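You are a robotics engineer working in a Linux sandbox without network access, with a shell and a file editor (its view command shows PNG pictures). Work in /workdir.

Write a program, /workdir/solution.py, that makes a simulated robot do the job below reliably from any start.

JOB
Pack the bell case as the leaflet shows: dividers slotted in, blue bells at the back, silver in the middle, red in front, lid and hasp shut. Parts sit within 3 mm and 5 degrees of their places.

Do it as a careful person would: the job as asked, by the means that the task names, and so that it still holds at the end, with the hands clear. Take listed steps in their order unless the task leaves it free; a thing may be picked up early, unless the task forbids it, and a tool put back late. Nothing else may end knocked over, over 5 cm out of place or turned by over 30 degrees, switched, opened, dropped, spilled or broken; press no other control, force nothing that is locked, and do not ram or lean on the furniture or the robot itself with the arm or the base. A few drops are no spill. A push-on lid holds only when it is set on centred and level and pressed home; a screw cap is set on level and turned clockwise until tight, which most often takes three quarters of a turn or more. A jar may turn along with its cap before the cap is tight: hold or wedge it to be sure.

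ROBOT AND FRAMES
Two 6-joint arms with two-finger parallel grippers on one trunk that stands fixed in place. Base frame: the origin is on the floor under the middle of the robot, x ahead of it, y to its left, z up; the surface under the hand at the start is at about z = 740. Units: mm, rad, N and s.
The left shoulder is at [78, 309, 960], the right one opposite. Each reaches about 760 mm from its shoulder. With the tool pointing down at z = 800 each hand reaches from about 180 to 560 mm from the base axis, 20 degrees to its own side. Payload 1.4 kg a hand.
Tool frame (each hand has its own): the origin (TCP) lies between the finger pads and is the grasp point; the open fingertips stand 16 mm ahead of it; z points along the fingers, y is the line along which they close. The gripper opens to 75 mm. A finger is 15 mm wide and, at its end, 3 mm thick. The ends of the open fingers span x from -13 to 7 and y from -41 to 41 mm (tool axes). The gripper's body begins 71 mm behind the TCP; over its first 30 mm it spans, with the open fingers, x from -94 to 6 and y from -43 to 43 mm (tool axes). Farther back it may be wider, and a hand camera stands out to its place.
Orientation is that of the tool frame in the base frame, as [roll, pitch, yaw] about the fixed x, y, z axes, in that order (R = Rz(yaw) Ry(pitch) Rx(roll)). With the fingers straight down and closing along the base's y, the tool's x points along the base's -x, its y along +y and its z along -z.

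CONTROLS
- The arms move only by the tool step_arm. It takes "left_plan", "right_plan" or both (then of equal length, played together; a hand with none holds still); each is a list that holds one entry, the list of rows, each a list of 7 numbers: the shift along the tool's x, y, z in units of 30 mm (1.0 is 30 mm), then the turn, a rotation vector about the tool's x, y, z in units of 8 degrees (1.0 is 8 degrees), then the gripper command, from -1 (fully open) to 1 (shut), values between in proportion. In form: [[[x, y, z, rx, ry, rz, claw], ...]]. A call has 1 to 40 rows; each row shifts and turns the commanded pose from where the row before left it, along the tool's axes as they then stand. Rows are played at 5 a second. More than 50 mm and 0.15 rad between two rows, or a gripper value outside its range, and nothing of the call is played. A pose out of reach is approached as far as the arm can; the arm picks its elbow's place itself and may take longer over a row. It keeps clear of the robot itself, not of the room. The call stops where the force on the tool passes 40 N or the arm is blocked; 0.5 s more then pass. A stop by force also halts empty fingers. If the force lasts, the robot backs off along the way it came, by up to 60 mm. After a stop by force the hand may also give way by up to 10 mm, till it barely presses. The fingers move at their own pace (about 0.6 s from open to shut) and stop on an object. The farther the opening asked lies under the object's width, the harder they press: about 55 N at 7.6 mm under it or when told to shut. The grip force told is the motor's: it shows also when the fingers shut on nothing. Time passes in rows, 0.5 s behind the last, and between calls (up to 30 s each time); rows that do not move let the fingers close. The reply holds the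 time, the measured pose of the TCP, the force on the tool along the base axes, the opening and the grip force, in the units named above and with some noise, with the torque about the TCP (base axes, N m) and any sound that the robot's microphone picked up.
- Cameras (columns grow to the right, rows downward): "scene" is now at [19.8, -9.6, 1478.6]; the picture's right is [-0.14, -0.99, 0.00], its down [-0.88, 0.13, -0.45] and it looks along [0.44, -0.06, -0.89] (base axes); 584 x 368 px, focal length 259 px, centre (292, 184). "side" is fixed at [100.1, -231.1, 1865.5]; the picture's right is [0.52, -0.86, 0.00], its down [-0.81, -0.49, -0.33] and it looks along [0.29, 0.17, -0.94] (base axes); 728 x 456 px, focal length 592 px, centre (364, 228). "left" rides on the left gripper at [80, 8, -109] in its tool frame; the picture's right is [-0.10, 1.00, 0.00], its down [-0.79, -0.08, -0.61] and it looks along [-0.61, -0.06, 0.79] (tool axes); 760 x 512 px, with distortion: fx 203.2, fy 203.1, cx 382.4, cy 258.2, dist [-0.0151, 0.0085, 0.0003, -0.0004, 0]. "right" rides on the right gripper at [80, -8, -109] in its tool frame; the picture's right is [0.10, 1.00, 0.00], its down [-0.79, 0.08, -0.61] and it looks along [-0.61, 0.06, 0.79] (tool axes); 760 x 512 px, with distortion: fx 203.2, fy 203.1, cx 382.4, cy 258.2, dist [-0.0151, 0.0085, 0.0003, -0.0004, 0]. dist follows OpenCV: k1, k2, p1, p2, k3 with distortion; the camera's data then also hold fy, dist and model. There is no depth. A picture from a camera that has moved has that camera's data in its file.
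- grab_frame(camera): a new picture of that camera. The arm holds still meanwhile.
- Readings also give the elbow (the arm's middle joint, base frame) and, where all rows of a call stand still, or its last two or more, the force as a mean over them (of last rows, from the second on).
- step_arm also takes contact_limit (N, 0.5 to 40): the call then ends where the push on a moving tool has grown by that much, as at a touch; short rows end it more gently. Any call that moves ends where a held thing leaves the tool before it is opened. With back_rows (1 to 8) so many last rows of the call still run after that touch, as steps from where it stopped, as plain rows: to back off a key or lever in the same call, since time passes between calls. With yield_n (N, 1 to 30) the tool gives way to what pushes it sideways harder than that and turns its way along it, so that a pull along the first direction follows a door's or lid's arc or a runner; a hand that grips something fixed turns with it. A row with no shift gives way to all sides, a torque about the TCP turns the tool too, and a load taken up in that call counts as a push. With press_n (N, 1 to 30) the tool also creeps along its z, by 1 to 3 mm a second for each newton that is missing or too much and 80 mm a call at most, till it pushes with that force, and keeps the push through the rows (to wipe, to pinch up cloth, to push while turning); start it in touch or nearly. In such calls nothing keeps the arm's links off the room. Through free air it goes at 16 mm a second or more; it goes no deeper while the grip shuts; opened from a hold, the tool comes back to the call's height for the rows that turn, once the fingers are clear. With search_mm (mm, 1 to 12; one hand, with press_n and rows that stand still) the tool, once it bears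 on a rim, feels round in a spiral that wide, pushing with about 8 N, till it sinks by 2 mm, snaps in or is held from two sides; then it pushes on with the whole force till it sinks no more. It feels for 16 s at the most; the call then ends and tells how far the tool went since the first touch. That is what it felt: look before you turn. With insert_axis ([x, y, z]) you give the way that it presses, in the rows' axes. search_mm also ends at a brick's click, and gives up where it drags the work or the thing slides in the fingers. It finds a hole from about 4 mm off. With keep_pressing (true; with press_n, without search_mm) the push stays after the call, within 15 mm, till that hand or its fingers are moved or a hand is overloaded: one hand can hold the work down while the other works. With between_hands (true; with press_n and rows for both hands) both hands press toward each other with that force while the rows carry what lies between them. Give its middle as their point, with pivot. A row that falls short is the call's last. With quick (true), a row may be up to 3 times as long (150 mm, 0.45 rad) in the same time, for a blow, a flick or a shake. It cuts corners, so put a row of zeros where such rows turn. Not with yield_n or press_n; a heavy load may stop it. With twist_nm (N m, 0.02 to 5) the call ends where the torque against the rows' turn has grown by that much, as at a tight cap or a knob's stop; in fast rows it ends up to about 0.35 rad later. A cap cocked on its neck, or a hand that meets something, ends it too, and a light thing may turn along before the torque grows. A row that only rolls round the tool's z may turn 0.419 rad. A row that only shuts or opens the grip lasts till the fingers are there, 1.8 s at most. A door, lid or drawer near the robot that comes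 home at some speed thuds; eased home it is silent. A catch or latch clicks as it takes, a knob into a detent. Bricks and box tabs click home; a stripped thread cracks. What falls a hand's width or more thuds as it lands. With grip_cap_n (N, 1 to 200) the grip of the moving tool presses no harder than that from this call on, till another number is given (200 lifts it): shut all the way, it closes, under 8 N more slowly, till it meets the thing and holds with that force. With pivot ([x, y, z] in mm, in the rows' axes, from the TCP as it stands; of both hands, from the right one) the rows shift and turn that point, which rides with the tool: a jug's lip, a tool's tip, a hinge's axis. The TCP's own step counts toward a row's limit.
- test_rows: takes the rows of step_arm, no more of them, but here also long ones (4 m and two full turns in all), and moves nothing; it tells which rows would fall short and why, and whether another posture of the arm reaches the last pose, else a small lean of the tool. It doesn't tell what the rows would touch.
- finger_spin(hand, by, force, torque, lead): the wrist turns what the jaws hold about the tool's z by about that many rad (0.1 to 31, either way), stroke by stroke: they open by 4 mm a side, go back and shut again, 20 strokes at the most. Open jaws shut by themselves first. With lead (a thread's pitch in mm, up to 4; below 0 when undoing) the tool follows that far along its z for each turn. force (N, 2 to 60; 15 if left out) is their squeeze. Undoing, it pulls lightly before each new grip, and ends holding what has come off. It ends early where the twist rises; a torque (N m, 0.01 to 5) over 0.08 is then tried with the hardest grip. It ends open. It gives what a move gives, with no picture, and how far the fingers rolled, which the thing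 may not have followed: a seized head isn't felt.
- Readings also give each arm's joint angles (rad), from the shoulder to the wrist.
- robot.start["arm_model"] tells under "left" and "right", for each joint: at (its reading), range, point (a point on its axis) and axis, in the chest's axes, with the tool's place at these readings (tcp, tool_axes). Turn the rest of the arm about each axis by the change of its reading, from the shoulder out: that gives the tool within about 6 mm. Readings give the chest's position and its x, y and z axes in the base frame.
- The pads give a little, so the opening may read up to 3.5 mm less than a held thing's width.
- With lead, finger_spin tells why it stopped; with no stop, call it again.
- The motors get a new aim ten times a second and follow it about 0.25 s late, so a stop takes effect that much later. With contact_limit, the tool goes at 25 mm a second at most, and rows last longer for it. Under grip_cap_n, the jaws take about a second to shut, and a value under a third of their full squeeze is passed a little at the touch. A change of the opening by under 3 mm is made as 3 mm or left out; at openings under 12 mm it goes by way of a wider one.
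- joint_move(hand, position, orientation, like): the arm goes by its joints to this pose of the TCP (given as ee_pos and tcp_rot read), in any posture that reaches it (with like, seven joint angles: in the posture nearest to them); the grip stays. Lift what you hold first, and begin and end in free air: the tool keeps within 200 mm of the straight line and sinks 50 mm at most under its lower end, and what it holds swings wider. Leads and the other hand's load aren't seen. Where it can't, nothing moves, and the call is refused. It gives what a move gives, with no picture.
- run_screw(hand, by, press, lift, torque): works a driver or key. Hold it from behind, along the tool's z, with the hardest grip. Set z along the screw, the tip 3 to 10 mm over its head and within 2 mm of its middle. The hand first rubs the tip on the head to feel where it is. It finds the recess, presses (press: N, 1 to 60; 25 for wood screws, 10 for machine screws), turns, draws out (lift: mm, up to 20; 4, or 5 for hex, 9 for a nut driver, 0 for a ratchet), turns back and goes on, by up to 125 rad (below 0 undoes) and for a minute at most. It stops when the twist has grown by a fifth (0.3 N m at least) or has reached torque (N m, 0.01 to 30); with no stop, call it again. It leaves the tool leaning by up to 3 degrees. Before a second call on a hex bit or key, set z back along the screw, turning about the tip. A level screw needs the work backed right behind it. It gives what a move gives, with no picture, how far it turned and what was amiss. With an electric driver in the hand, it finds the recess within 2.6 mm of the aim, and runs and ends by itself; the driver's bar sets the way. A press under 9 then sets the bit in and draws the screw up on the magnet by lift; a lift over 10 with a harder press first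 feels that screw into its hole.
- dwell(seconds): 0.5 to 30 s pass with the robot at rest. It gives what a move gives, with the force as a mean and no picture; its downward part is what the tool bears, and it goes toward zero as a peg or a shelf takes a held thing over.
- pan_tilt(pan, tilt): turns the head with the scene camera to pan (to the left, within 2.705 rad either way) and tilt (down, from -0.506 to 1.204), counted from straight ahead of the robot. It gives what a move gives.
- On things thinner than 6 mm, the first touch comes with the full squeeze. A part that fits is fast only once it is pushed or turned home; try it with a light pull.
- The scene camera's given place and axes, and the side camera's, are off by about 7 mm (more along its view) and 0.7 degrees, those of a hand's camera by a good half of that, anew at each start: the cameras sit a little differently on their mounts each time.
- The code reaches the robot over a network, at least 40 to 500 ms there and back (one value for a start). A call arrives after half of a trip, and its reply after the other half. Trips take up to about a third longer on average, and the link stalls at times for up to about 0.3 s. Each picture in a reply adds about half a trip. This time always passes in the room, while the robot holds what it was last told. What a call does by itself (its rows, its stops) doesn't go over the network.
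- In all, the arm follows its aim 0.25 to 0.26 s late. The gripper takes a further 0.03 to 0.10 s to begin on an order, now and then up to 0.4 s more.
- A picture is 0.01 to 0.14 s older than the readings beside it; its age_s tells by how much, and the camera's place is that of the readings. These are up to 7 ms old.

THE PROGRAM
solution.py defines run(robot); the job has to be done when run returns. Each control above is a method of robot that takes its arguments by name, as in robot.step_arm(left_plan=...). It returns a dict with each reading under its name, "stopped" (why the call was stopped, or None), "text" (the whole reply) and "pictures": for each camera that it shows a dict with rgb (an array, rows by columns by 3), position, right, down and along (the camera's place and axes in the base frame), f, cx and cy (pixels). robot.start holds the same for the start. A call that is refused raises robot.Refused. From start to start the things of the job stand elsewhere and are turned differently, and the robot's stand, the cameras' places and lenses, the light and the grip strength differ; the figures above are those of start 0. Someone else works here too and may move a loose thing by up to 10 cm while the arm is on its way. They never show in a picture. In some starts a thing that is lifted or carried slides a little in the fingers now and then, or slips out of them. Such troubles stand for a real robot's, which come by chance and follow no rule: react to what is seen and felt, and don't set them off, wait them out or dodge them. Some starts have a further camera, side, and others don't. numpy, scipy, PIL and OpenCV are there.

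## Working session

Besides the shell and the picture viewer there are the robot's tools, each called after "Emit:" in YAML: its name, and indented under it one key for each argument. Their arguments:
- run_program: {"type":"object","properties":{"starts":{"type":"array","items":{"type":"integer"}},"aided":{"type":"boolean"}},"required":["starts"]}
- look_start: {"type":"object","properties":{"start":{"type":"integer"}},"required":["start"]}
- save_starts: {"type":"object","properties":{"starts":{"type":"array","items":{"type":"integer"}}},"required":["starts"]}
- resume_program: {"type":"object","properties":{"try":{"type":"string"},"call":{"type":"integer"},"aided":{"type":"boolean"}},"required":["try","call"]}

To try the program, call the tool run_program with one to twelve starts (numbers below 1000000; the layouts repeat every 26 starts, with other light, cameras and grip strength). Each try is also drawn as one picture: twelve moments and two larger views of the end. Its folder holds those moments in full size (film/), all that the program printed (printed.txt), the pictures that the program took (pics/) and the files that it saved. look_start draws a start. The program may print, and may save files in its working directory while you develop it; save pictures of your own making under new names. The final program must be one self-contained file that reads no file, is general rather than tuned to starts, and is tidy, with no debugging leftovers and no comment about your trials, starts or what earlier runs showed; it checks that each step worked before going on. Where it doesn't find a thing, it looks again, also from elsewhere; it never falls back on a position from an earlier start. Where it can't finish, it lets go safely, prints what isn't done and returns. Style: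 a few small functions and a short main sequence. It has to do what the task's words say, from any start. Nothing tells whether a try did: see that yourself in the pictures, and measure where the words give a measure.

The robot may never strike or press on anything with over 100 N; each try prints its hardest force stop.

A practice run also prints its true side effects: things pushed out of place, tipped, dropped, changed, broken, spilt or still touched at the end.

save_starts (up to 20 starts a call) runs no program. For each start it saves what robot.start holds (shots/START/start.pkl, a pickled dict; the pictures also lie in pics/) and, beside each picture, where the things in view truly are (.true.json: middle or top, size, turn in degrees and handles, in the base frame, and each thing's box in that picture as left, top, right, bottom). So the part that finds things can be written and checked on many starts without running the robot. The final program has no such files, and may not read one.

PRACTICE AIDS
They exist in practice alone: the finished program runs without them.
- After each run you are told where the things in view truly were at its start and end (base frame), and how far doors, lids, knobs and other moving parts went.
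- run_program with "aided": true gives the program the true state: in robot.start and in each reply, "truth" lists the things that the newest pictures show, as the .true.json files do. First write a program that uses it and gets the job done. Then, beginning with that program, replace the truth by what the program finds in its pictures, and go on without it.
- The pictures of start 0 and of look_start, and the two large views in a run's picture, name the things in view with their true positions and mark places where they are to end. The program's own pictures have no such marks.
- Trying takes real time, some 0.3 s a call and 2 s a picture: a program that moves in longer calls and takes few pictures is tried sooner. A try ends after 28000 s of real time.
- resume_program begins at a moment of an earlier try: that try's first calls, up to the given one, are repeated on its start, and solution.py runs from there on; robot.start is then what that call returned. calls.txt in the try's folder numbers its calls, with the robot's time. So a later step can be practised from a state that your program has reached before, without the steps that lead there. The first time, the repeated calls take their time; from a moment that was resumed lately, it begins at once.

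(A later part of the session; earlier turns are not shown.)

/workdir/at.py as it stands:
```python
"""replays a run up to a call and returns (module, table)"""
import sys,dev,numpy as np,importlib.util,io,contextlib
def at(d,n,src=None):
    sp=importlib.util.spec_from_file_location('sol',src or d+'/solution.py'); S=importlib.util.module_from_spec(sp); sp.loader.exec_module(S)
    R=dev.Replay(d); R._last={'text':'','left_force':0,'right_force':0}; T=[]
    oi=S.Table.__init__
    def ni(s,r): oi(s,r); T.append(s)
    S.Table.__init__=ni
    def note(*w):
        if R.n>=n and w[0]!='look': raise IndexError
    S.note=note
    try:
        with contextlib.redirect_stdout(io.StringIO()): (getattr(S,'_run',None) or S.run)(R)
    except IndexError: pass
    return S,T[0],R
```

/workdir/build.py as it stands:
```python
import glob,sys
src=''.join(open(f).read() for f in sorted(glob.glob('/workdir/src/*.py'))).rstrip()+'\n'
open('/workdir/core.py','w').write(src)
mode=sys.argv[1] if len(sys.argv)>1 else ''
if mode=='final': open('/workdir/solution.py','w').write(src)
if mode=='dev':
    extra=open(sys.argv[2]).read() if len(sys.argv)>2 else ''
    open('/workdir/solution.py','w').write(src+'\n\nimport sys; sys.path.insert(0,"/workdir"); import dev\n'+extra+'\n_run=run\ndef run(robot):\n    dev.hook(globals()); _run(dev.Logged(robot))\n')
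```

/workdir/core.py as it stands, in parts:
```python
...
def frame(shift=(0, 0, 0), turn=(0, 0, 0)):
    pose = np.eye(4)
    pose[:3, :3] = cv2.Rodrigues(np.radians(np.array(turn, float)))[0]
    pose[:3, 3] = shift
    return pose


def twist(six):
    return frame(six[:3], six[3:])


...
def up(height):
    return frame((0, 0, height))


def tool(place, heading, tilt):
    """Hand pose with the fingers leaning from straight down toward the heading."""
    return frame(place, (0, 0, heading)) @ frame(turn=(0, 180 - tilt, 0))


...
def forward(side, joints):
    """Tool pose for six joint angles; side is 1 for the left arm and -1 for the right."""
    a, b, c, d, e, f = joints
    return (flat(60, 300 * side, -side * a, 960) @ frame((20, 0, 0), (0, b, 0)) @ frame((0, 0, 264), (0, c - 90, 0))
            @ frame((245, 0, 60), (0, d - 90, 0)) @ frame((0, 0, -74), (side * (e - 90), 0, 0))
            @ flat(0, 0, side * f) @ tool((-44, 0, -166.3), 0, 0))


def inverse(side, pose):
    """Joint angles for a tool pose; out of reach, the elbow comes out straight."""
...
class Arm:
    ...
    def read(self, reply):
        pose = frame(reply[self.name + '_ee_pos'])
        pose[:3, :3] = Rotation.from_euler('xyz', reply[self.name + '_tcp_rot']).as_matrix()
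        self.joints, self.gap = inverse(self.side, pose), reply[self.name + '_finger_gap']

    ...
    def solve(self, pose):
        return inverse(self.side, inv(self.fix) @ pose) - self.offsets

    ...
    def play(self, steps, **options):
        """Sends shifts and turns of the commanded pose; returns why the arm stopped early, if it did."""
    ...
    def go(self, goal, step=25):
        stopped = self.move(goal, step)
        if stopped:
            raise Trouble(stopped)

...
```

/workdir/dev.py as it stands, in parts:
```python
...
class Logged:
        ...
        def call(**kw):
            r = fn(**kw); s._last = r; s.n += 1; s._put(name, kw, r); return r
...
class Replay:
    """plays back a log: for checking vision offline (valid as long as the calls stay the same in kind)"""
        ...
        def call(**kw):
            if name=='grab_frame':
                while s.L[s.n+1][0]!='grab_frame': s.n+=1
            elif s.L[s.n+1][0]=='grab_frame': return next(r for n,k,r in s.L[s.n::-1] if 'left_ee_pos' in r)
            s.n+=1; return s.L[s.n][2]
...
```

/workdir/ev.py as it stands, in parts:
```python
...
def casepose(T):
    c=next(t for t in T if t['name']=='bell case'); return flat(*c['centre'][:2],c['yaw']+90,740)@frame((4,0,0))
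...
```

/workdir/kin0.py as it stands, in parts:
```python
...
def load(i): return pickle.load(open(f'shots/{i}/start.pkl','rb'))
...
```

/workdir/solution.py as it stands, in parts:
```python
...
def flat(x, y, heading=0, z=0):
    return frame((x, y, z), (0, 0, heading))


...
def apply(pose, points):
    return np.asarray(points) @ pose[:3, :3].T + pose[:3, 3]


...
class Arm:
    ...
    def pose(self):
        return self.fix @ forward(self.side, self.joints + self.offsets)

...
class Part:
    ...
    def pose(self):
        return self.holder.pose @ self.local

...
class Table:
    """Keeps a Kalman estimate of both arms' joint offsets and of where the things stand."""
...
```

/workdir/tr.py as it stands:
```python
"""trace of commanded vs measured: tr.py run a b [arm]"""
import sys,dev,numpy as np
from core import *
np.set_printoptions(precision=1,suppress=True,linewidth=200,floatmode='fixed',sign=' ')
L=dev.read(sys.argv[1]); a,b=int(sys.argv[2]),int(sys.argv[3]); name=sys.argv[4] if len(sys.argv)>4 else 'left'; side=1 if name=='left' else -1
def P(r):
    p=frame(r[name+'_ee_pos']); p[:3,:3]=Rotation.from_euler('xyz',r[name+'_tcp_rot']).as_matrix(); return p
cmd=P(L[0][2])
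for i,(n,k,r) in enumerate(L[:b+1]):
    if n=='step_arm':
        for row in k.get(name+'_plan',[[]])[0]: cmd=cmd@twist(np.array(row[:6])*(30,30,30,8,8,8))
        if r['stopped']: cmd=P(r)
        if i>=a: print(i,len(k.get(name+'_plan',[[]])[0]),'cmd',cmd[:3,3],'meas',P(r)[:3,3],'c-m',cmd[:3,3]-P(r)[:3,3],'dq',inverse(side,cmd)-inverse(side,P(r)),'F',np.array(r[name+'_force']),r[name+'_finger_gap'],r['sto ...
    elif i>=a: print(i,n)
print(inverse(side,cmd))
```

```bash
cd /workdir && cat > ev3.py <<'E'
"""per placed bell (heading frame): belief at last hover, truth then, truth after opening, truth after lift, measured"""
import sys,dev,numpy as np,importlib.util,io,contextlib,glob,ev,pickle
np.set_printoptions(precision=1,suppress=True,linewidth=200,floatmode='fixed',sign=' ')
rows=[]
for d in sum([sorted(glob.glob(a)) for a in sys.argv[1:]],[]):
    sp=importlib.util.spec_from_file_location('sol',d+'/solution.py'); S=importlib.util.module_from_spec(sp); sp.loader.exec_module(S)
    R=dev.Replay(d); R._last={'text':'','left_force':0,'right_force':0}; T=[]; cur={}
    oi=S.Table.__init__
    def ni(s,r): oi(s,r); T.append(s)
    S.Table.__init__=ni
    def true(n,place):
        tr=R.L[n][2]['truth']; C=ev.casepose(tr)
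        q=[(S.apply(S.inv(C@place),t['centre'])-(0,0,42),t['tilt']) for t in tr if t['name'].endswith('souvenir bell')]
        return min(q,key=lambda v:np.hypot(*v[0][:2]))
    def note(*w):
        tb=T[0]
        if w[0]=='hover':
            arm=tb.left if tb.left.load else tb.right; p=arm.load
            if p.is_bell and p.bound[0] is tb.case:
                H=S.inv(tb.case.pose)@arm.pose; h=np.degrees(np.arctan2(H[1,2],H[0,2]))
                B=S.inv(tb.case.pose@p.bound[1])@p.pose
                cur.update(n=R.n,arm=arm.name,h=h,tilt=np.degrees(np.arccos(-H[2,2])),place=p.bound[1],foot=B[:3,3],mid=S.apply(B,(0,0,42))-(0,0,42))
        if w[0]=='put' and cur:
            Q=S.flat(0,0,-cur['h'])[:3,:3]; n=cur['n']
            try:
                t0,t1,t2=(true(i,cur['place']) for i in (n,n+1,R.n))
                rows.append((d[-8:],n,cur['arm'][0],w[1][0],'%4.0f %2.0f'%(cur['h'],cur['tilt']),Q@cur['foot'],Q@cur['mid'],Q@t0[0],t0[1],Q@t1[0],Q@t2[0],Q@w[2][:3]))
            except Exception as e: pass
            cur.clear()
    S.note=note
    try:
        with contextlib.redirect_stdout(io.StringIO()): (getattr(S,'_run',None) or S.run)(R)
    except Exception as e: print(e)
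print('run n arm kind heading tilt | belief foot | belief mid | true mid, tilt | opened | lifted | measured')
for r in rows: print(*r)
A=lambda i: np.array([r[i] for r in rows])
for name,v in (('true-belief',A(7)-A(6)),('opened-foot',A(9)-A(5)),('opened-held',A(9)-A(7)),('lifted-opened',A(10)-A(9)),('meas-true',A(11)-A(10)),('true',A(10))): print(name,v.mean(0),v.std(0))
E
time python3 ev3.py 'runs/020*'
```

```text
run n arm kind heading tilt | belief foot | belief mid | true mid, tilt | opened | lifted | measured
0_start1 168 l b   -0 29 [-0.7  0.7  2.7] [-0.4  0.8  2.7] [-1.5  1.5  2.5] 1 [-1.5  1.5 -0.5] [-2.5  1.6 -0.5] [-2.0  0.3  0.0]
0_start1 190 l b    0 29 [ 0.6  0.5  2.1] [ 0.8  0.7  2.1] [-0.5  1.0  2.5] 1 [-1.5  1.0 -0.5] [-1.5  1.0 -0.5] [-0.6  0.6  0.0]
0_start1 215 r b   24 37 [ 0.1 -0.8  2.6] [-0.3 -1.1  2.6] [-0.7 -0.2  2.5] 1 [-0.7 -0.2 -0.5] [-0.7 -0.2 -0.5] [-1.5 -0.6  0.0]
0_start1 243 l s  -23 30 [-0.6  0.2  1.2] [-0.4  0.2  1.2] [-1.5  1.0  1.5] 1 [-2.4  0.6 -0.5] [-2.4  0.6 -0.5] [-1.7  0.1  0.0]
0_start1 270 r s   72 38 [-0.4 -0.2  0.5] [-0.7 -0.2  0.5] [-1.0 -0.3  0.5] 0 [-1.0 -0.3 -0.5] [-1.0 -0.3 -0.5] [-1.6 -0.1  0.0]
0_start1 291 r s   24 30 [-0.4 -0.2  2.8] [-0.6 -0.3  2.8] [-1.2 -0.1  3.5] 1 [-1.2 -0.1 -0.5] [-1.2 -0.1 -0.5] [-1.4 -0.6  0.0]
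0_start1 329 r r   60 36 [ 0.2 -1.8  1.0] [ 1.1 -2.0  1.0] [ 0.2 -1.6  2.5] 2 [-1.2 -1.2 -0.5] [-1.2 -1.2 -0.5] [-2.1 -1.9  0.0]
0_start1 351 r r   73 36 [-0.7  0.7  1.3] [-0.2  0.4  1.3] [-0.8  0.3  1.5] 1 [-1.7  0.0 -0.5] [-1.7  0.0 -0.5] [-1.9  0.5  0.0]
0_start1 382 r r   36 30 [-0.8  0.1  1.4] [-0.6  0.2  1.4] [-0.5  0.2  1.5] 2 [-0.5  0.2 -0.5] [-0.5  0.2 -0.5] [-1.5  0.3  0.0]
0_start1 409 r r   24 28 [ 0.9 -0.6  1.1] [ 1.0 -0.5  1.1] [ 1.5 -0.3  0.5] 1 [ 0.6  0.1 -0.5] [ 0.6  0.1 -0.5] [-0.6 -0.5  0.0]
_start21 165 r b   36 36 [ 0.2 -1.4  2.4] [ 1.0 -1.4  2.4] [-1.3 -0.9  3.5] 2 [-2.7 -1.1 -0.5] [-2.7 -1.1 -0.5] [-2.7 -1.5  0.0]
_start21 186 r b   36 37 [-0.4 -0.9  3.2] [-0.1 -1.2  3.2] [-1.3 -0.9  4.5] 1 [-2.7 -1.1 -0.5] [-2.7 -1.1 -0.5] [-2.6 -1.3  0.0]
_start21 213 r b   37 38 [-0.1  0.3  1.6] [-0.3 -0.2  1.6] [-2.1 -0.3  2.5] 1 [-2.9  0.3 -0.5] [-2.9  0.3 -0.5] [-2.4 -0.3  0.0]
_start21 235 r b   36 38 [-1.0  0.1  2.9] [-1.2  0.1  2.9] [-2.9  0.3  3.5] 0 [-2.9  0.3 -0.5] [-2.9  0.3 -0.5] [-3.1 -0.2  0.0]
_start21 283 r b   36 36 [ 0.2 -0.8  2.1] [ 0.7 -0.9  2.1] [-1.3 -0.9  3.5] 1 [-2.1 -0.3 -0.5] [-2.1 -0.3 -0.5] [-2.2 -1.1  0.0]
_start21 305 r b   36 38 [-0.5  0.2  2.8] [-1.9  0.3  2.8] [-4.3  0.1  3.5] 4 [-1.5  0.5 -0.5] [-1.5  0.5 -0.5] [-1.6 -0.3  0.0]
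_start21 339 r b   23 36 [ 0.2 -1.3  1.3] [ 0.7 -1.2  1.3] [ 0.1 -1.1  1.5] 2 [-2.2 -1.2 -0.5] [-2.2 -1.2 -0.5] [-1.9 -1.7  0.0]
_start21 363 r b   23 36 [ 0.6  0.3  2.2] [ 0.9  0.4  2.2] [-0.0  1.1  2.5] 2 [-0.9  1.5 -0.5] [-0.9  1.5 -0.5] [-1.3  0.7  0.0]
_start21 412 r b    2 29 [ 0.8  3.2  2.1] [ 0.9  2.7  2.1] [ 0.6  2.5  1.5] 1 [-1.4  2.6 -0.5] [-1.4  2.6 -0.5] [-0.5  2.8  0.0]
_start21 462 r b    0 30 [ 0.4 -1.6  1.4] [-0.3 -1.9  1.4] [-1.6 -1.4  2.5] 2 [-1.6 -1.4  0.5] [-1.6 -1.4 -0.5] [-0.6 -1.3  0.0]
_start21 498 r s   25 37 [ 0.9 -0.9  2.4] [ 0.7 -1.3  2.4] [ 0.2 -1.9  2.5] 1 [-0.2 -0.6 -0.5] [-0.2 -0.6 -0.5] [-0.3 -1.2  0.0]
_start21 525 r s   24 29 [ 0.9 -1.3  2.3] [ 0.9 -1.4  2.3] [ 0.4 -1.5  2.5] 1 [ 0.4 -1.5 -0.5] [ 0.4 -1.5 -0.5] [-0.2 -1.7  0.0]
_start21 566 r s   36 30 [ 1.3 -0.9  3.3] [ 1.7 -0.8  3.3] [ 1.0 -0.3  3.5] 1 [ 0.3 -1.1 -0.5] [ 0.3 -1.1 -0.5] [ 0.4 -1.3  0.0]
_start21 607 r r   60 29 [-0.4 -1.0  2.7] [-0.2 -1.1  2.7] [-0.4 -0.8  2.5] 2 [-1.3 -1.3 -0.5] [-1.3 -1.3 -0.5] [-1.9 -0.8  0.0]
_start21 637 r r   36 28 [-0.0 -1.5  1.9] [ 0.3 -1.5  1.9] [ 0.4 -1.9  1.5] 2 [-0.4 -1.3 -0.5] [-0.4 -1.3 -0.5] [-1.2 -1.8  0.0]
_start21 663 r r   35 29 [-0.8  0.1  1.4] [-0.7  0.2  1.4] [-0.6  0.1  1.5] 2 [-2.0 -0.1 -0.5] [-2.0 -0.1 -0.5] [-1.2  0.1  0.0]
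_start21 709 r r   36 29 [ 0.5  0.2  2.0] [ 0.7  0.0  2.0] [ 1.1  0.6  1.5] 1 [-0.4  0.5 -0.5] [-0.4  0.5 -0.5] [-0.3  0.3  0.0]
0_start7 178 l b    3 28 [-1.9 -0.5  2.6] [-1.2 -0.9  2.6] [-2.4 -0.4  4.5] 4 [-3.4 -0.5  0.5] [-4.4 -0.5 -0.5] [-2.9 -1.3  0.0]
0_start7 211 l b    2 29 [-0.8  0.6  1.5] [-0.5  0.4  1.5] [-0.4  0.7  3.5] 4 [-1.4  1.6  1.5] [-2.3  0.6 -0.5] [-1.5  0.4  0.0]
0_start7 253 r b   36 36 [ 0.3 -0.6  2.3] [ 0.7 -0.8  2.3] [-0.7 -0.9  2.5] 2 [-2.1 -1.2 -0.5] [-2.1 -1.2 -0.5] [-1.3 -0.9  0.0]
0_start7 279 l b  -47 37 [ 0.2  0.9  0.4] [ 0.4  0.8  0.4] [-1.5 -0.2  1.5] 1 [-2.3  0.4 -0.5] [-2.3  0.4 -0.5] [-2.2  0.9  0.0]
0_start7 304 l b  -48 38 [-0.1 -0.4  1.1] [-0.1 -0.2  1.1] [-2.1 -1.0  2.5] 0 [-2.9 -0.4 -0.5] [-2.9 -0.4 -0.5] [-2.5 -0.1  0.0]
0_start7 332 l b  -48 36 [ 0.3  0.3  1.4] [ 0.7  0.4  1.4] [-1.5 -0.2  2.5] 2 [-2.3  0.4 -0.5] [-2.3  0.4 -0.5] [-2.4  0.6  0.0]
0_start7 367 l b  -48 37 [ 0.3  0.3  0.4] [ 0.7  0.5  0.4] [-1.5 -0.2  1.5] 1 [-2.3  0.4 -0.5] [-2.3  0.4 -0.5] [-2.3  0.5  0.0]
0_start7 396 l b  -36 37 [ 0.3  0.9  2.6] [ 0.6  0.8  2.6] [-1.5  0.1  3.5] 1 [-2.2  0.8 -0.5] [-2.2  0.8 -0.5] [-2.2  1.2  0.0]
0_start7 423 l b  -48 37 [ 0.9  0.0  0.2] [ 1.0  0.1  0.2] [-1.5 -0.2  1.5] 1 [-1.5 -0.2 -0.5] [-1.5 -0.2 -0.5] [-1.2  0.2  0.0]
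0_start7 462 l s  -24 29 [ 0.8  1.4  2.6] [ 1.3  1.5  2.6] [ 0.2  1.5  3.5] 1 [-0.7  1.0 -0.5] [-0.7  1.0 -0.5] [-0.1  1.6  0.0]
0_start7 489 r s   60 30 [ 0.1  0.2  1.4] [ 0.1  0.2  1.4] [-1.0  0.5  1.5] 1 [-1.0  0.5 -0.5] [-1.0  0.5 -0.5] [-0.6  0.2  0.0]
0_start7 525 r s   36 29 [-0.2  0.3  1.3] [ 0.1  0.3  1.3] [-0.9  0.1  1.5] 1 [-0.9  0.1 -0.5] [-0.9  0.1 -0.5] [-0.9 -0.1  0.0]
0_start7 548 r r   73 36 [-0.4  0.5  2.6] [ 0.2 -0.0  2.6] [-1.5  0.3  3.5] 2 [-2.8  0.9 -0.5] [-2.8  0.9 -0.5] [-2.1  0.1  0.0]
0_start7 576 r r   72 38 [ 0.9 -1.5  1.2] [ 0.8 -1.5  1.2] [-0.7 -1.5  1.5] 0 [-0.7 -1.5 -0.5] [-0.7 -1.5 -0.5] [-0.9 -1.7  0.0]
0_start7 606 r r   36 30 [ 1.3 -0.8  2.7] [ 1.0 -1.0  2.7] [ 0.5 -1.5  2.5] 1 [-0.3 -1.0 -0.5] [-0.3 -1.0 -0.5] [-0.1 -1.1  0.0]
0_start7 652 r r   37 30 [ 0.1  0.5  1.8] [ 0.2  0.2  1.8] [ 0.9  0.8  1.5] 2 [-0.5  0.4 -0.5] [-0.5  0.4 -0.5] [-0.6  0.6  0.0]
0_start9 195 l b   -4 28 [-0.7 -2.9  2.2] [ 0.1 -2.4  2.2] [-0.3 -2.5  2.5] 2 [-2.1 -3.9 -0.5] [-2.1 -3.9 -0.5] [-1.6 -3.5  0.0]
0_start9 242 l b   -9 29 [-2.4 -0.5  2.7] [-2.7  0.5  2.7] [-4.5 -0.3  2.5] 2 [-4.7  0.0  0.5] [-3.9 -2.1 -0.5] [-3.7 -1.4  0.0]
0_start9 283 l b   -1 28 [-0.5 -0.6  3.3] [-0.1 -0.8  3.3] [-2.0 -1.0  3.5] 2 [-3.3  0.1 -0.5] [-3.3  0.1 -0.5] [-2.4 -0.6  0.0]
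0_start9 326 l b   -5 28 [-1.5 -2.6  3.1] [-0.9 -1.9  3.1] [-1.4 -2.2  3.5] 2 [-3.3 -3.1 -0.5] [-3.3 -3.1 -0.5] [-3.1 -2.3  0.0]
0_start9 384 l b   -4 28 [-2.5 -0.2  1.1] [-2.1  0.1  1.1] [-2.8  0.6  1.5] 2 [-3.9 -0.5 -0.5] [-3.9 -0.5 -0.5] [-3.5  0.2  0.0]
0_start9 434 l b   -4 29 [ 2.1 -3.2  2.3] [ 1.9 -2.5  2.3] [ 1.2 -1.9  2.5] 1 [-0.5 -1.7 -0.5] [-0.5 -1.7 -0.5] [ 0.0 -2.6  0.0]
0_start9 459 l b   -1 29 [ 0.2 -0.6  2.6] [ 0.1 -0.5  2.6] [-1.0 -0.3  2.5] 1 [-2.8  0.5 -0.5] [-2.8  0.5 -0.5] [-1.3 -0.7  0.0]
0_start9 482 l b  -24 37 [ 0.7  0.1  2.4] [ 0.6  0.3  2.4] [-1.3  0.4  3.5] 1 [-2.3  0.5 -0.5] [-2.3  0.5 -0.5] [-1.5  0.4  0.0]
0_start9 528 l b  -23 36 [-0.7 -1.4  2.3] [-0.3 -1.5  2.3] [-2.0 -1.4  2.5] 2 [-2.9 -0.3 -0.5] [-2.9 -0.3 -0.5] [-2.6 -1.2  0.0]
0_start9 550 l b  -24 37 [-0.1  0.0  2.6] [-0.0  0.2  2.6] [-1.9  0.6  3.5] 2 [-2.9  0.6 -0.5] [-2.9  0.6 -0.5] [-2.4  0.1  0.0]
0_start9 570 l b  -24 36 [ 0.4  0.1  2.7] [ 0.7 -0.0  2.7] [-0.9  0.5  3.5] 2 [-1.9  0.6 -0.5] [-1.9  0.6 -0.5] [-1.6 -0.2  0.0]
0_start9 601 l s  -23 30 [ 0.7  0.3  1.5] [ 1.0  0.0  1.5] [-1.0  0.1  1.5] 1 [-1.0  0.1 -0.5] [-1.0  0.1 -0.5] [ 0.1  0.3  0.0]
0_start9 634 l s  -24 29 [-0.0 -0.3  3.5] [ 0.3 -0.5  3.5] [-0.6 -0.8  3.5] 2 [-2.6 -0.7 -0.5] [-2.6 -0.7 -0.5] [-1.6 -0.8  0.0]
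0_start9 664 r s   12 39 [ 0.6  0.0  2.5] [-0.1 -0.0  2.5] [ 0.1  0.3  2.5] 1 [ 0.1  0.3 -0.5] [ 0.1  0.3 -0.5] [ 0.1  0.1  0.0]
0_start9 694 r r   23 36 [ 0.2  1.7  2.1] [ 0.5  1.8  2.1] [-1.5  1.7  2.5] 2 [-2.3  1.0 -0.5] [-2.3  1.0 -0.5] [-1.3  1.5  0.0]
0_start9 723 r r   12 37 [ 0.4 -0.8  1.7] [ 0.5 -0.9  1.7] [ 0.3 -1.5  2.5] 1 [-1.1 -1.7 -0.5] [-1.1 -1.7 -0.5] [-1.3 -0.9  0.0]
0_start9 756 r r   37 29 [ 0.7  0.6  1.5] [ 0.9  0.4  1.5] [ 1.3 -0.1  1.5] 2 [ 1.3 -0.1 -0.5] [ 1.3 -0.1 -0.5] [ 0.3  0.4  0.0]
true-belief [-1.0  0.0  0.5] [ 0.8  0.4  0.6]
opened-foot [-1.7  0.1 -2.4] [ 0.9  0.5  0.9]
opened-held [-0.8  0.1 -2.9] [ 0.8  0.5  0.9]
lifted-opened [-0.0 -0.1 -0.1] [ 0.2  0.3  0.3]
meas-true [ 0.2 -0.2  0.5] [ 0.6  0.5  0.0]
true [-1.7 -0.2 -0.5] [ 1.2  1.1  0.0]
real	3m37.128s
user	4m49.388s
sys	0m9.413s
```

```bash
cd /workdir && cat > g_fric2.py <<'E'
import sys,dev,numpy as np,glob,pickle
from core import *
np.set_printoptions(precision=2,suppress=True,linewidth=200,floatmode='fixed',sign=' ')
out={}
for d in sum([sorted(glob.glob(a)) for a in sys.argv[1:]],[]):
  L=dev.read(d)
  for name,side in (('left',1),('right',-1)):
    def P(r):
        p=frame(r[name+'_ee_pos']); p[:3,:3]=Rotation.from_euler('xyz',r[name+'_tcp_rot']).as_matrix(); return p
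    cmd=P(L[0][2]); q0=inverse(side,cmd); rows=[]
    for i,(n,k,r) in enumerate(L):
        if n!='step_arm' or name+'_plan' not in k: continue
        path=[inverse(side,cmd)]
        for row in k[name+'_plan'][0]: cmd=cmd@twist(np.array(row[:6])*(30,30,30,8,8,8)); path.append(inverse(side,cmd))
        if r['stopped']: cmd=P(r)
        q=inverse(side,P(r)); rows.append(dict(i=i,path=np.array(path),q0=q0,q=q,pos=P(r)[:3,3],gap=r[name+'_finger_gap'],stopped=r['stopped'])); q0=q
    out[d,name]=rows
    R=[x for x in rows if not x['stopped'] and 835<x['pos'][2]<930 and x['gap']>8]
    dq=np.array([x['path'][-1]-x['q'] for x in R]); mv=np.array([x['q']-x['q0'] for x in R]); mono=np.array([(np.abs(x['path'][-1]-x['path'][0])>0.9*np.abs(np.diff(x['path'],axis=0)).sum(0)) for x in R])
    up_=[dq[(mv[:,j]>0.6)&mono[:,j],j] for j in range(6)]; dn=[dq[(mv[:,j]<-0.6)&mono[:,j],j] for j in range(6)]
    print(d[-8:],name[0],'w',np.array([(u.mean()-v.mean())/2 for u,v in zip(up_,dn)]),'sag',np.array([(u.mean()+v.mean())/2 for u,v in zip(up_,dn)]),'sd',np.array([(u.std()+v.std())/2 for u,v in zip(up_,dn)]))
pickle.dump(out,open('fric.pkl','wb'))
E
python3 g_fric2.py 'runs/020*' 'runs/019*' 2>&1 | grep -v Warn | grep -v "ret = \|return \|print("
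```

```text
  arrmean = um.true_divide(arrmean, div, out=arrmean,
0_start1 l w [ 0.19  0.34  0.26  0.25  0.21  0.26] sag [ 0.10  0.07 -0.04 -0.33  0.05  0.21] sd [ 0.11  0.28  0.39  0.33  0.09  0.09]
0_start1 r w [ 0.13  0.34  0.42  0.23  0.31  0.33] sag [ 0.09  0.15 -1.02  0.41  0.09  0.07] sd [ 0.17  0.32  0.68  0.46  0.22  0.25]
_start21 l w [ 0.30  0.51  0.14  0.30  0.20  0.26] sag [ 0.11 -0.16  0.40 -0.20 -0.08  0.11] sd [ 0.14  0.29  0.30  0.24  0.12  0.12]
_start21 r w [ 0.10  0.38  0.34  0.28  0.20  0.13] sag [-0.02  0.20 -0.18 -0.47 -0.05  0.07] sd [ 0.20  0.32  0.58  0.46  0.20  0.26]
0_start7 l w [ 0.16  0.44  0.21  0.29  0.10  0.08] sag [ 0.19 -0.05  0.17 -0.69  0.15 -0.03] sd [ 0.27  0.25  0.38  0.42  0.20  0.14]
0_start7 r w [ 0.20  0.32  0.27  0.18  0.26  0.23] sag [-0.01 -0.55  0.55 -0.57 -0.04 -0.03] sd [ 0.15  0.42  0.66  0.49  0.15  0.17]
0_start9 l w [ 0.16  0.40  0.21  0.26  0.24  0.29] sag [-0.25  0.16 -0.18 -0.28 -0.03 -0.13] sd [ 0.28  0.29  0.41  0.31  0.21  0.25]
0_start9 r w [ 0.14  0.41  0.45  0.28  0.21  0.32] sag [ 0.07  0.15 -0.66 -0.16  0.20  0.11] sd [ 0.11  0.30  0.46  0.39  0.19  0.11]
9_start1 l w [ 0.25  0.49  0.45  0.26  0.36  0.12] sag [ 0.06  0.02 -0.07  0.09  0.10  0.20] sd [ 0.09  0.12  0.13  0.10  0.03  0.13]
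9_start1 r w [ 0.06  0.10   nan   nan  0.21  0.47] sag [ 0.01 -0.37   nan   nan  0.14 -0.01] sd [ 0.05  0.00   nan   nan  0.00  0.06]
_start21 l w [ 0.22  0.33  0.19  0.30  0.11  0.17] sag [ 0.11  0.07 -0.00 -0.14 -0.14  0.16] sd [ 0.07  0.13  0.21  0.26  0.04  0.10]
_start21 r w [ 0.07  0.34   nan  0.20  0.11  0.24] sag [ 0.02  0.09   nan -0.15  0.05  0.02] sd [ 0.03  0.00   nan  0.00  0.00  0.01]
9_start5 l w [ 0.18  0.40  0.24  0.19  0.27  0.33] sag [-0.01 -0.23 -0.22 -0.00 -0.10 -0.09] sd [ 0.13  0.23  0.43  0.37  0.15  0.19]
9_start5 r w [ 0.12  0.44  0.57  0.40  0.21  0.25] sag [ 0.02  0.03 -0.72  0.04 -0.12 -0.03] sd [ 0.05  0.16  0.55  0.38  0.11  0.22]
9_start6 l w [ 0.22  0.46  0.52  0.42  0.13  0.27] sag [ 0.01  0.10 -0.39  0.06 -0.06  0.06] sd [ 0.13  0.27  0.39  0.36  0.05  0.06]
9_start6 r w [ 0.14  0.39  0.34  0.35  0.20  0.30] sag [ 0.14  0.17 -0.23 -0.23  0.14  0.14] sd [ 0.15  0.23  0.39  0.35  0.19  0.25]
9_start7 l w [ 0.12  0.49  0.14  0.10  0.19  0.20] sag [-0.22 -0.01 -0.00  0.00 -0.21 -0.28] sd [ 0.11  0.28  0.32  0.19  0.22  0.13]
9_start7 r w [ 0.21   nan   nan   nan   nan  0.27] sag [-0.12   nan   nan   nan   nan -0.07] sd [ 0.04   nan   nan   nan   nan  0.00]
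9_start8 l w [ 0.12  0.39  0.30  0.37  0.10  0.41] sag [ 0.04  0.05 -0.30  0.16  0.08 -0.08] sd [ 0.14  0.20  0.28  0.24  0.03  0.15]
9_start8 r w [ 0.10  0.32  0.33  0.24  0.22  0.21] sag [-0.08 -0.08 -0.22 -0.02  0.01 -0.05] sd [ 0.14  0.23  0.36  0.32  0.20  0.18]
```

```bash
cd /workdir && python3 - <<'E'
import pickle,numpy as np
np.set_printoptions(precision=2,suppress=True,linewidth=200,floatmode='fixed',sign=' ')
o=pickle.load(open('fric.pkl','rb'))
def show(k,a,b):
    R=[x for x in o[k] if a<=x['i']<=b]; ref=R[-1]['q']
    print(k,ref)
    for x in R: print(x['i'],len(x['path'])-1,'cmd',x['path'][-1]-ref,'q',x['q']-ref,'dq',x['path'][-1]-x['q'],'z',x['pos'][2].round(1))
show(('runs/020_start21','right'),380,411)
show(('runs/020_start9','left'),151,163)
show(('runs/020_start21','right'),540,566)
E
```

```text
('runs/020_start21', 'right') [  48.47   46.60   76.57   36.84  108.52   40.16]
380 6 cmd [-0.02 -2.57 -6.38  9.73  0.82  0.84] q [ 0.40 -3.61 -5.74 10.33  1.48  1.35] dq [-0.43  1.04 -0.64 -0.60 -0.66 -0.51] z 871.2
382 4 cmd [-0.02 -1.87 -6.26  8.92  0.82  0.85] q [ 0.22 -2.79 -5.60  9.35  1.03  0.97] dq [-0.24  0.92 -0.66 -0.43 -0.21 -0.12] z 864.3
383 11 cmd [-0.02  0.37 -2.36  2.77  0.82  0.85] q [ 0.18 -0.72 -1.49  3.11  0.98  0.81] dq [-0.20  1.09 -0.87 -0.34 -0.16  0.04] z 831.2
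384 5 cmd [ 0.01  1.11 -1.61  1.28  0.83  0.87] q [ 0.28 -0.15 -0.99  2.07  1.01  0.91] dq [-0.27  1.27 -0.62 -0.79 -0.18 -0.04] z 824.8
385 4 cmd [-0.05  1.43 -1.24  0.58  0.81  0.82] q [ 0.26  0.26 -0.76  1.00  0.97  0.86] dq [-0.31  1.17 -0.47 -0.42 -0.16 -0.04] z 821.1
386 3 cmd [-0.10  1.06 -0.27 -0.03  0.79  0.77] q [ 0.29  0.31 -0.15  0.03  0.98  0.73] dq [-0.39  0.75 -0.12 -0.06 -0.19  0.04] z 818.5
387 3 cmd [-0.16  0.40  0.75 -0.42  0.77  0.71] q [ 0.25 -0.10  0.98 -1.13  0.87  0.36] dq [-0.41  0.50 -0.23  0.71 -0.09  0.35] z 817.2
388 3 cmd [-0.21 -0.26  1.55 -0.57  0.76  0.66] q [ 0.22 -0.57  1.74 -1.42  0.86  0.33] dq [-0.43  0.31 -0.19  0.85 -0.10  0.33] z 817.6
389 3 cmd [-0.23 -0.57  1.78 -0.49  0.75  0.64] q [ 0.16 -0.65  1.89 -1.35  0.85  0.32] dq [-0.39  0.08 -0.11  0.85 -0.10  0.32] z 817.4
390 3 cmd [-0.20 -0.69  1.61 -0.20  0.76  0.67] q [ 0.12 -0.81  2.00 -0.79  0.72  0.34] dq [-0.32  0.12 -0.39  0.58  0.05  0.33] z 817.6
391 3 cmd [-0.18 -0.26  0.49  0.49  0.77  0.69] q [-0.02 -0.75  1.57  0.38  0.72  0.31] dq [-0.16  0.49 -1.08  0.12  0.05  0.38] z 818.3
393 4 cmd [ 0.02  0.88 -1.78  1.69  0.83  0.89] q [ 0.10 -0.20 -0.30  1.85  0.78  0.62] dq [-0.09  1.08 -1.48 -0.16  0.06  0.27] z 821.9
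394 3 cmd [ 0.06  1.70 -2.86  1.96  0.85  0.93] q [ 0.17  0.51 -1.54  2.85  0.77  0.88] dq [-0.11  1.19 -1.31 -0.89  0.08  0.05] z 821.3
395 3 cmd [ 0.02  2.37 -3.76  2.19  0.83  0.89] q [ 0.26  1.26 -2.52  2.99  0.84  0.98] dq [-0.24  1.10 -1.24 -0.81 -0.01 -0.09] z 819.8
396 3 cmd [-0.07  2.36 -3.71  2.11  0.80  0.80] q [ 0.20  1.33 -2.51  2.73  0.81  0.87] dq [-0.27  1.03 -1.20 -0.62 -0.01 -0.08] z 819.4
397 3 cmd [-0.12  2.16 -3.37  1.96  0.79  0.75] q [ 0.20  1.32 -2.55  2.51  0.80  0.79] dq [-0.32  0.84 -0.83 -0.55 -0.01 -0.05] z 819.8
398 3 cmd [-0.17  1.75 -2.57  1.55  0.77  0.70] q [ 0.18  1.27 -2.23  2.01  0.88  0.91] dq [-0.35  0.48 -0.35 -0.46 -0.11 -0.21] z 819.1
399 3 cmd [-0.19  1.16 -1.57  1.14  0.77  0.68] q [ 0.12  1.11 -1.57  1.16  0.77  0.64] dq [-0.31  0.05 -0.00 -0.02 -0.00  0.04] z 817.8
400 3 cmd [-0.18  0.42 -0.54  0.85  0.77  0.69] q [ 0.12  0.61 -0.55  0.05  0.65  0.35] dq [-0.29 -0.18  0.01  0.80  0.12  0.35] z 817.8
401 3 cmd [-0.18 -0.40  0.67  0.46  0.77  0.69] q [ 0.15 -0.22  0.74 -0.30  0.25  0.15] dq [-0.33 -0.18 -0.08  0.76  0.52  0.54] z 818.4
403 3 cmd [-0.30 -0.25  0.08  0.86  0.73  0.57] q [ 0.10 -0.28  0.92 -0.13  0.30  0.19] dq [-0.40  0.03 -0.84  0.99  0.43  0.37] z 817.9
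404 3 cmd [-0.41 -0.11 -0.58  1.33  0.69  0.46] q [-0.08 -0.27  0.58  1.04  0.28  0.08] dq [-0.33  0.17 -1.16  0.30  0.41  0.37] z 818.5
405 4 cmd [-0.37  0.83 -2.57  2.41  0.71  0.50] q [-0.12  0.15 -1.31  3.27  0.24  0.38] dq [-0.25  0.68 -1.26 -0.86  0.47  0.12] z 822.6
406 4 cmd [-0.33  2.09 -4.45  3.03  0.72  0.54] q [-0.07  1.40 -3.62  4.79  0.39  0.78] dq [-0.26  0.69 -0.84 -1.76  0.33 -0.24] z 822.5
407 3 cmd [-0.32  2.79 -5.35  3.23  0.72  0.55] q [-0.05  2.01 -4.48  4.38  0.44  0.75] dq [-0.27  0.78 -0.87 -1.15  0.28 -0.20] z 822.0
408 3 cmd [-0.31  2.42 -4.36  2.62  0.72  0.56] q [-0.06  1.95 -3.83  2.78  0.37  0.69] dq [-0.25  0.47 -0.53 -0.16  0.35 -0.13] z 820.5
409 4 cmd [-0.32  1.18 -2.03  1.54  0.72  0.55] q [-0.05  1.38 -2.16  1.54  0.40  0.40] dq [-0.27 -0.20  0.12  0.00  0.32  0.15] z 818.0
410 3 cmd [-0.30  0.30 -0.83  1.22  0.73  0.56] q [-0.06  0.75 -0.99  0.32  0.26  0.18] dq [-0.24 -0.45  0.16  0.90  0.46  0.39] z 818.4
411 4 cmd [-0.31 -0.67  0.62  0.74  0.73  0.56] q [ 0.00  0.00  0.00  0.00  0.00  0.00] dq [-0.31 -0.67  0.62  0.74  0.73  0.56] z 819.9
('runs/020_start9', 'left') [ 49.35  38.22  93.18  17.10  91.27   1.55]
152 8 cmd [-0.08 -2.36 -2.63  5.37  0.08 -0.11] q [-0.01 -2.93 -3.27  6.10  0.37  0.14] dq [-0.07  0.57  0.64 -0.73 -0.29 -0.24] z 855.6
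154 9 cmd [-0.12 -0.32  0.22  0.48  0.06 -0.14] q [ 0.07 -0.84 -0.14  1.10  0.47  0.21] dq [-0.19  0.52  0.36 -0.63 -0.40 -0.35] z 828.5
155 4 cmd [-0.11  0.28  0.41 -0.32  0.06 -0.14] q [ 0.09 -0.35  0.10  0.27  0.51  0.17] dq [-0.20  0.63  0.32 -0.59 -0.44 -0.31] z 824.5
156 3 cmd [-0.11  0.47  0.55 -0.64  0.07 -0.13] q [ 0.02 -0.37  0.56 -0.18  0.47  0.11] dq [-0.12  0.83 -0.01 -0.46 -0.40 -0.24] z 822.8
157 3 cmd [-0.04  0.67  0.34 -0.63  0.10 -0.08] q [ 0.13 -0.07  0.62 -0.31  0.49  0.17] dq [-0.17  0.73 -0.28 -0.32 -0.39 -0.24] z 820.2
158 3 cmd [-0.07  0.75 -0.18 -0.20  0.09 -0.10] q [ 0.07 -0.06  0.50 -0.20  0.46  0.12] dq [-0.14  0.81 -0.68 -0.00 -0.38 -0.22] z 820.6
159 3 cmd [-0.06  0.84 -0.61  0.15  0.09 -0.09] q [ 0.07 -0.00 -0.04  0.06  0.47  0.11] dq [-0.13  0.84 -0.56  0.08 -0.38 -0.20] z 822.7
160 3 cmd [-0.04  0.76 -0.36 -0.02  0.10 -0.08] q [ 0.09  0.02 -0.03  0.03  0.48  0.13] dq [-0.13  0.74 -0.33 -0.05 -0.38 -0.21] z 822.5
161 3 cmd [-0.04  0.67 -0.13 -0.16  0.10 -0.08] q [ 0.06  0.02 -0.06  0.05  0.46  0.10] dq [-0.11  0.65 -0.07 -0.21 -0.36 -0.18] z 822.6
162 3 cmd [-0.02  0.58  0.12 -0.32  0.11 -0.06] q [ 0.11  0.01 -0.04  0.05  0.49  0.14] dq [-0.13  0.57  0.16 -0.37 -0.38 -0.20] z 822.6
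163 3 cmd [-0.02  0.58  0.12 -0.32  0.11 -0.06] q [ 0.00  0.00  0.00  0.00  0.00  0.00] dq [-0.02  0.58  0.12 -0.32  0.11 -0.06] z 822.5
('runs/020_start21', 'right') [ 50.34  35.39  97.10  19.98  94.74   8.63]
540 6 cmd [ 0.28 -5.03 -3.17  7.43  0.21  0.33] q [ 0.02 -5.25 -3.80  8.88  0.04  0.01] dq [ 0.25  0.22  0.63 -1.45  0.17  0.32] z 870.4
542 4 cmd [ 0.40 -4.41 -2.89  6.54  0.27  0.44] q [ 0.10 -4.66 -3.42  7.89 -0.04  0.08] dq [ 0.30  0.25  0.52 -1.36  0.31  0.37] z 865.0
543 12 cmd [ 0.40 -1.20  0.46 -0.02  0.27  0.44] q [ 0.25 -1.64  0.02  1.45  0.03  0.21] dq [ 0.15  0.44  0.43 -1.47  0.24  0.23] z 831.6
544 5 cmd [ 0.27 -0.21  1.12 -1.68  0.21  0.33] q [ 0.18 -0.81  1.10 -0.57  0.07  0.24] dq [ 0.09  0.60  0.02 -1.12  0.14  0.09] z 822.2
545 3 cmd [ 0.21  0.07  1.13 -1.99  0.18  0.27] q [ 0.10 -0.53  1.17 -0.88  0.02  0.17] dq [ 0.11  0.60 -0.04 -1.11  0.16  0.10] z 820.0
547 3 cmd [ 0.16  0.27  0.96 -2.01  0.15  0.23] q [ 0.14 -0.31  1.16 -0.84  0.12  0.23] dq [ 0.01  0.58 -0.21 -1.17  0.03 -0.00] z 818.3
548 3 cmd [ 0.02  0.45  0.49 -1.74  0.09  0.10] q [ 0.07  0.03  0.90 -0.80  0.07  0.17] dq [-0.05  0.42 -0.40 -0.94  0.02 -0.07] z 817.0
549 3 cmd [-0.08  0.46  0.08 -1.33  0.04  0.02] q [ 0.03  0.06  0.20 -0.55 -0.00  0.11] dq [-0.11  0.39 -0.12 -0.78  0.04 -0.09] z 820.0
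550 3 cmd [-0.16  0.18  0.74 -1.72  0.00 -0.06] q [-0.06 -0.02  0.40 -0.60  0.06  0.03] dq [-0.10  0.20  0.34 -1.12 -0.06 -0.09] z 819.7
551 3 cmd [-0.14  0.01  1.15 -1.96  0.01 -0.03] q [-0.11  0.05  0.87 -0.81 -0.02  0.01] dq [-0.03 -0.04  0.28 -1.16  0.03 -0.05] z 817.0
552 3 cmd [-0.09 -0.00  0.75 -1.55  0.04  0.01] q [-0.11  0.05  0.87 -0.81 -0.02  0.01] dq [ 0.02 -0.05 -0.12 -0.75  0.05 -0.01] z 817.0
553 3 cmd [-0.05 -0.01  0.35 -1.14  0.06  0.05] q [ 0.08 -0.04  0.93 -0.76  0.13  0.08] dq [-0.13  0.03 -0.58 -0.38 -0.08 -0.03] z 817.3
554 3 cmd [-0.11  0.06 -0.12 -0.75  0.03 -0.01] q [-0.09  0.00  0.55 -0.42  0.11  0.03] dq [-0.01  0.06 -0.67 -0.33 -0.08 -0.04] z 818.5
555 3 cmd [-0.03  0.10 -0.30 -0.60  0.06  0.06] q [-0.09 -0.01  0.13 -0.01 -0.00 -0.07] dq [ 0.06  0.11 -0.44 -0.59  0.07  0.13] z 820.2
557 3 cmd [ 0.08  0.11 -0.21 -0.69  0.12  0.16] q [-0.01  0.01 -0.05 -0.02  0.00 -0.01] dq [ 0.09  0.10 -0.16 -0.67  0.11  0.17] z 821.0
558 3 cmd [ 0.08 -0.01  0.27 -1.04  0.12  0.16] q [ 0.06 -0.05  0.13 -0.19 -0.01 -0.06] dq [ 0.02  0.04  0.14 -0.85  0.13  0.22] z 820.8
559 3 cmd [ 0.02 -0.12  0.69 -1.36  0.09  0.11] q [-0.01 -0.04  0.13 -0.20  0.01 -0.02] dq [ 0.03 -0.09  0.56 -1.15  0.08  0.13] z 820.7
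560 3 cmd [ 0.03 -0.24  1.10 -1.65  0.09  0.11] q [ 0.01  0.01  0.58 -0.34  0.08  0.03] dq [ 0.02 -0.25  0.53 -1.31  0.01  0.08] z 818.2
561 3 cmd [ 0.04 -0.17  0.70 -1.32  0.10  0.12] q [ 0.01  0.00  0.57 -0.33  0.08  0.03] dq [ 0.03 -0.17  0.13 -1.00  0.01  0.09] z 818.3
562 3 cmd [ 0.05 -0.09  0.30 -1.00  0.10  0.13] q [ 0.03  0.01  0.54 -0.26 -0.02 -0.05] dq [ 0.02 -0.10 -0.24 -0.74  0.13  0.18] z 818.3
563 3 cmd [ 0.01  0.02 -0.14 -0.67  0.09  0.10] q [-0.06 -0.01  0.36 -0.11  0.05 -0.04] dq [ 0.08  0.03 -0.49 -0.57  0.04  0.14] z 819.2
564 3 cmd [ 0.08  0.11 -0.38 -0.52  0.12  0.16] q [-0.07 -0.01  0.33 -0.08  0.05 -0.05] dq [ 0.15  0.12 -0.71 -0.44  0.07  0.20] z 819.3
565 3 cmd [ 0.15  0.20 -0.60 -0.38  0.15  0.22] q [ 0.00  0.00  0.00  0.00  0.00  0.00] dq [ 0.15  0.20 -0.60 -0.38  0.15  0.22] z 820.8
```

```bash
cd /workdir
cat > x_servo2.py <<'E'
import pickle
def cart(self, goal, point, within, log):
    for i in range(10):
        error = apply(goal, point) - apply(self.pose, point); log.append(error)
        if norm(error * (1, 1, 0.5)) < within or i==9: return
        aim, count = forward(self.side, self.aim), int(norm(error) / 5) + 2
        self.aim = inverse(self.side, frame(0.75 * error) @ aim)
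        self.play([np.r_[0.75 * error @ aim[:3, :3] / count, 0, 0, 0]] * count + [np.zeros(6)])
def three(used, gain, take):
  def f(self, goal, point, within, log):
    for i in range(10):
        here = apply(self.pose, point); error = apply(goal, point) - here; log.append(error)
        if norm(error * (1, 1, 0.5)) < within or i==9: return
        slopes = np.stack([apply(self.fix @ forward(self.side, self.joints + self.offsets + e), point) - here for e in np.eye(6)[used]], 1)
        t = np.linalg.solve(slopes, error); t *= np.abs(t) * norm(slopes * [[1],[1],[0.5]], axis=0) > 0.3
        turn = np.zeros(6); turn[used] = t
        way = np.where(turn, np.sign(turn), self.way)
        aim = self.aim + gain * turn + take * (way - self.way) * self.drag
        steps = self.steps([self.aim, aim]); self.aim, self.way = aim, way
        self.play(steps + [np.zeros(6)]*2)
  return f
def run(robot):
    table = Table(robot); rng=np.random.default_rng(1); out=[]
    for arm in table.arms: arm.go(tool((240, 480 * arm.side, 960), 0, 0))
    M={'cart':cart,'124':three([0,1,3],0.8,0.7),'123':three([0,1,2],0.8,0.7),'134':three([0,2,3],0.8,0.7)}
    for arm in table.arms:
        for k in range(6):
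            g=tool((rng.uniform(300,380),arm.side*rng.uniform(250,420),880),arm.side*rng.uniform(-50,10),rng.uniform(28,38))
            g=frame((rng.uniform(0,130),0,0))@g if k%2 else g
            point=apply(inv(g),g[:3,3]-(0,0,70))
            for name,m in M.items():
                arm.go(up(44)@frame(np.r_[rng.normal(size=2)*8,0])@g); q=arm.joints.copy(); arm.go(g,10); arm.way=np.clip((arm.joints-q)/0.3,-1,1)
                a=[]; m(arm,g,point,0.8,a); b=[]; m(arm,frame(rng.normal(size=3)*(1.3,1.3,0.6))@g,point,0.8,b)
                out.append((arm.name,k,name,a,b))
        arm.go(tool((240, 480 * arm.side, 960), 0, 0))
    pickle.dump(out,open('servo.pkl','wb'))
E
python3 build.py dev x_servo2.py
```

```text
(no output)
```

Emit:
run_program:
  starts: [21,9]
  aided: true

```text
start 21: the program ran to its end; ended at 512 s after 336 calls; force stops 0; side effects: none; picture: runs/021_start21/film.png
truly, at the start (base frame, mm): bell case middle [348.0, 119.0, 768.0], turned -89.0 degrees; long divider middle [410.0, 402.0, 767.0], turned -85.0 degrees; short divider middle [330.0, 395.0, 767.0], turned -85.0 degrees; long divider middle [370.0, 399.0, 767.0], turned -85.0 degrees; short divider middle [291.0, 392.0, 767.0], turned -85.0 degrees; blue souvenir bell middle [420.0, -168.0, 788.0], turned 91.0 degrees; blue souvenir bell middle [271.0, -246.0, 788.0], turned 91.0 degrees; blue souvenir bell middle [343.0, -95.0, 788.0], turned 91.0 degrees; silver souvenir bell middle [268.0, -96.0, 788.0], turned 91.0 degrees; silver souvenir bell middle [421.0, -243.0, 788.0], turned 91.0 degrees; silver souvenir bell middle [345.0, -170.0, 788.0], turned 91.0 degrees; red souvenir bell middle [346.0, -245.0, 788.0], turned 91.0 degrees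; red souvenir bell middle [418.0, -93.0, 788.0], turned 91.0 degrees; red souvenir bell middle [270.0, -171.0, 788.0], turned 91.0 degrees; brass hasp middle [482.0, 121.0, 991.0], turned to 80.0 degrees (shut 0.0, open 100.0); bell case lid middle [486.0, 121.0, 877.0], turned to 100.0 degrees (shut 0.0, open 100.0)
truly, at the end (base frame, mm): bell case middle [352.0, 119.0, 768.0], turned -91.0 degrees; long divider middle [410.0, 402.0, 767.0], turned -85.0 degrees; short divider middle [330.0, 395.0, 767.0], turned -85.0 degrees; long divider middle [370.0, 399.0, 767.0], turned -85.0 degrees; short divider middle [291.0, 392.0, 767.0], turned -85.0 degrees; blue souvenir bell middle [420.0, -168.0, 788.0], turned 91.0 degrees; blue souvenir bell middle [271.0, -246.0, 788.0], turned 91.0 degrees; blue souvenir bell middle [343.0, -95.0, 788.0], turned 91.0 degrees; silver souvenir bell middle [268.0, -96.0, 788.0], turned 91.0 degrees; silver souvenir bell middle [421.0, -243.0, 788.0], turned 91.0 degrees; silver souvenir bell middle [345.0, -170.0, 788.0], turned 91.0 degrees; red souvenir bell middle [346.0, -245.0, 788.0], turned 91.0 degrees; red souvenir bell middle [418.0, -93.0, 788.0], turned 91.0 degrees; red souvenir bell middle [270.0, -171.0, 788.0], turned 91.0 degrees; divider tray middle [350.0, 397.0, 753.0], turned -85.0 degrees; souvenir bell tray middle [345.0, -170.0, 747.0], turned -89.0 degrees
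truly, parts that move: brass hasp turns from 0 (shut) to 100 (open) degrees: 80 at the start, 80 to 80 on the way, 80 at the end; bell case lid turns from 0 (shut) to 100 (open) degrees: 100 at the start, 99.6 to 100 on the way, 100 at the end

start 9: the program ran to its end; ended at 489 s after 344 calls; force stops 0; side effects: none; picture: runs/021_start9/film.png
truly, at the start (base frame, mm): bell case middle [423.0, 152.0, 768.0], turned -89.0 degrees; long divider middle [459.0, 454.0, 767.0], turned -77.0 degrees; short divider middle [381.0, 436.0, 767.0], turned -77.0 degrees; long divider middle [420.0, 445.0, 767.0], turned -77.0 degrees; short divider middle [342.0, 427.0, 767.0], turned -77.0 degrees; blue souvenir bell middle [460.0, -140.0, 788.0], turned 90.0 degrees; blue souvenir bell middle [310.0, -215.0, 788.0], turned 90.0 degrees; blue souvenir bell middle [385.0, -65.0, 788.0], turned 90.0 degrees; silver souvenir bell middle [310.0, -65.0, 788.0], turned 90.0 degrees; silver souvenir bell middle [460.0, -215.0, 788.0], turned 90.0 degrees; silver souvenir bell middle [385.0, -140.0, 788.0], turned 90.0 degrees; red souvenir bell middle [385.0, -215.0, 788.0], turned 90.0 degrees; red souvenir bell middle [460.0, -65.0, 788.0], turned 90.0 degrees; red souvenir bell middle [310.0, -140.0, 788.0], turned 90.0 degrees; brass hasp middle [557.0, 154.0, 991.0], turned to 80.0 degrees (shut 0.0, open 100.0); bell case lid middle [561.0, 154.0, 877.0], turned to 100.0 degrees (shut 0.0, open 100.0)
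truly, at the end (base frame, mm): bell case middle [423.0, 152.0, 768.0], turned -89.0 degrees; long divider middle [459.0, 454.0, 767.0], turned -77.0 degrees; short divider middle [381.0, 436.0, 767.0], turned -77.0 degrees; long divider middle [420.0, 445.0, 767.0], turned -77.0 degrees; short divider middle [342.0, 427.0, 767.0], turned -77.0 degrees; blue souvenir bell middle [460.0, -140.0, 788.0], turned 90.0 degrees; blue souvenir bell middle [310.0, -215.0, 788.0], turned 90.0 degrees; blue souvenir bell middle [385.0, -65.0, 788.0], turned 90.0 degrees; silver souvenir bell middle [310.0, -65.0, 788.0], turned 90.0 degrees; silver souvenir bell middle [460.0, -215.0, 788.0], turned 90.0 degrees; silver souvenir bell middle [385.0, -140.0, 788.0], turned 90.0 degrees; red souvenir bell middle [385.0, -215.0, 788.0], turned 90.0 degrees; red souvenir bell middle [460.0, -65.0, 788.0], turned 90.0 degrees; red souvenir bell middle [310.0, -140.0, 788.0], turned 90.0 degrees; divider tray middle [400.0, 440.0, 753.0], turned -77.0 degrees; souvenir bell tray middle [385.0, -140.0, 747.0], turned -90.0 degrees
truly, parts that move: brass hasp turns from 0 (shut) to 100 (open) degrees: 80 at the start, 80 to 80 on the way, 80 at the end; bell case lid turns from 0 (shut) to 100 (open) degrees: 100 at the start, 100 to 100 on the way, 100 at the end
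```

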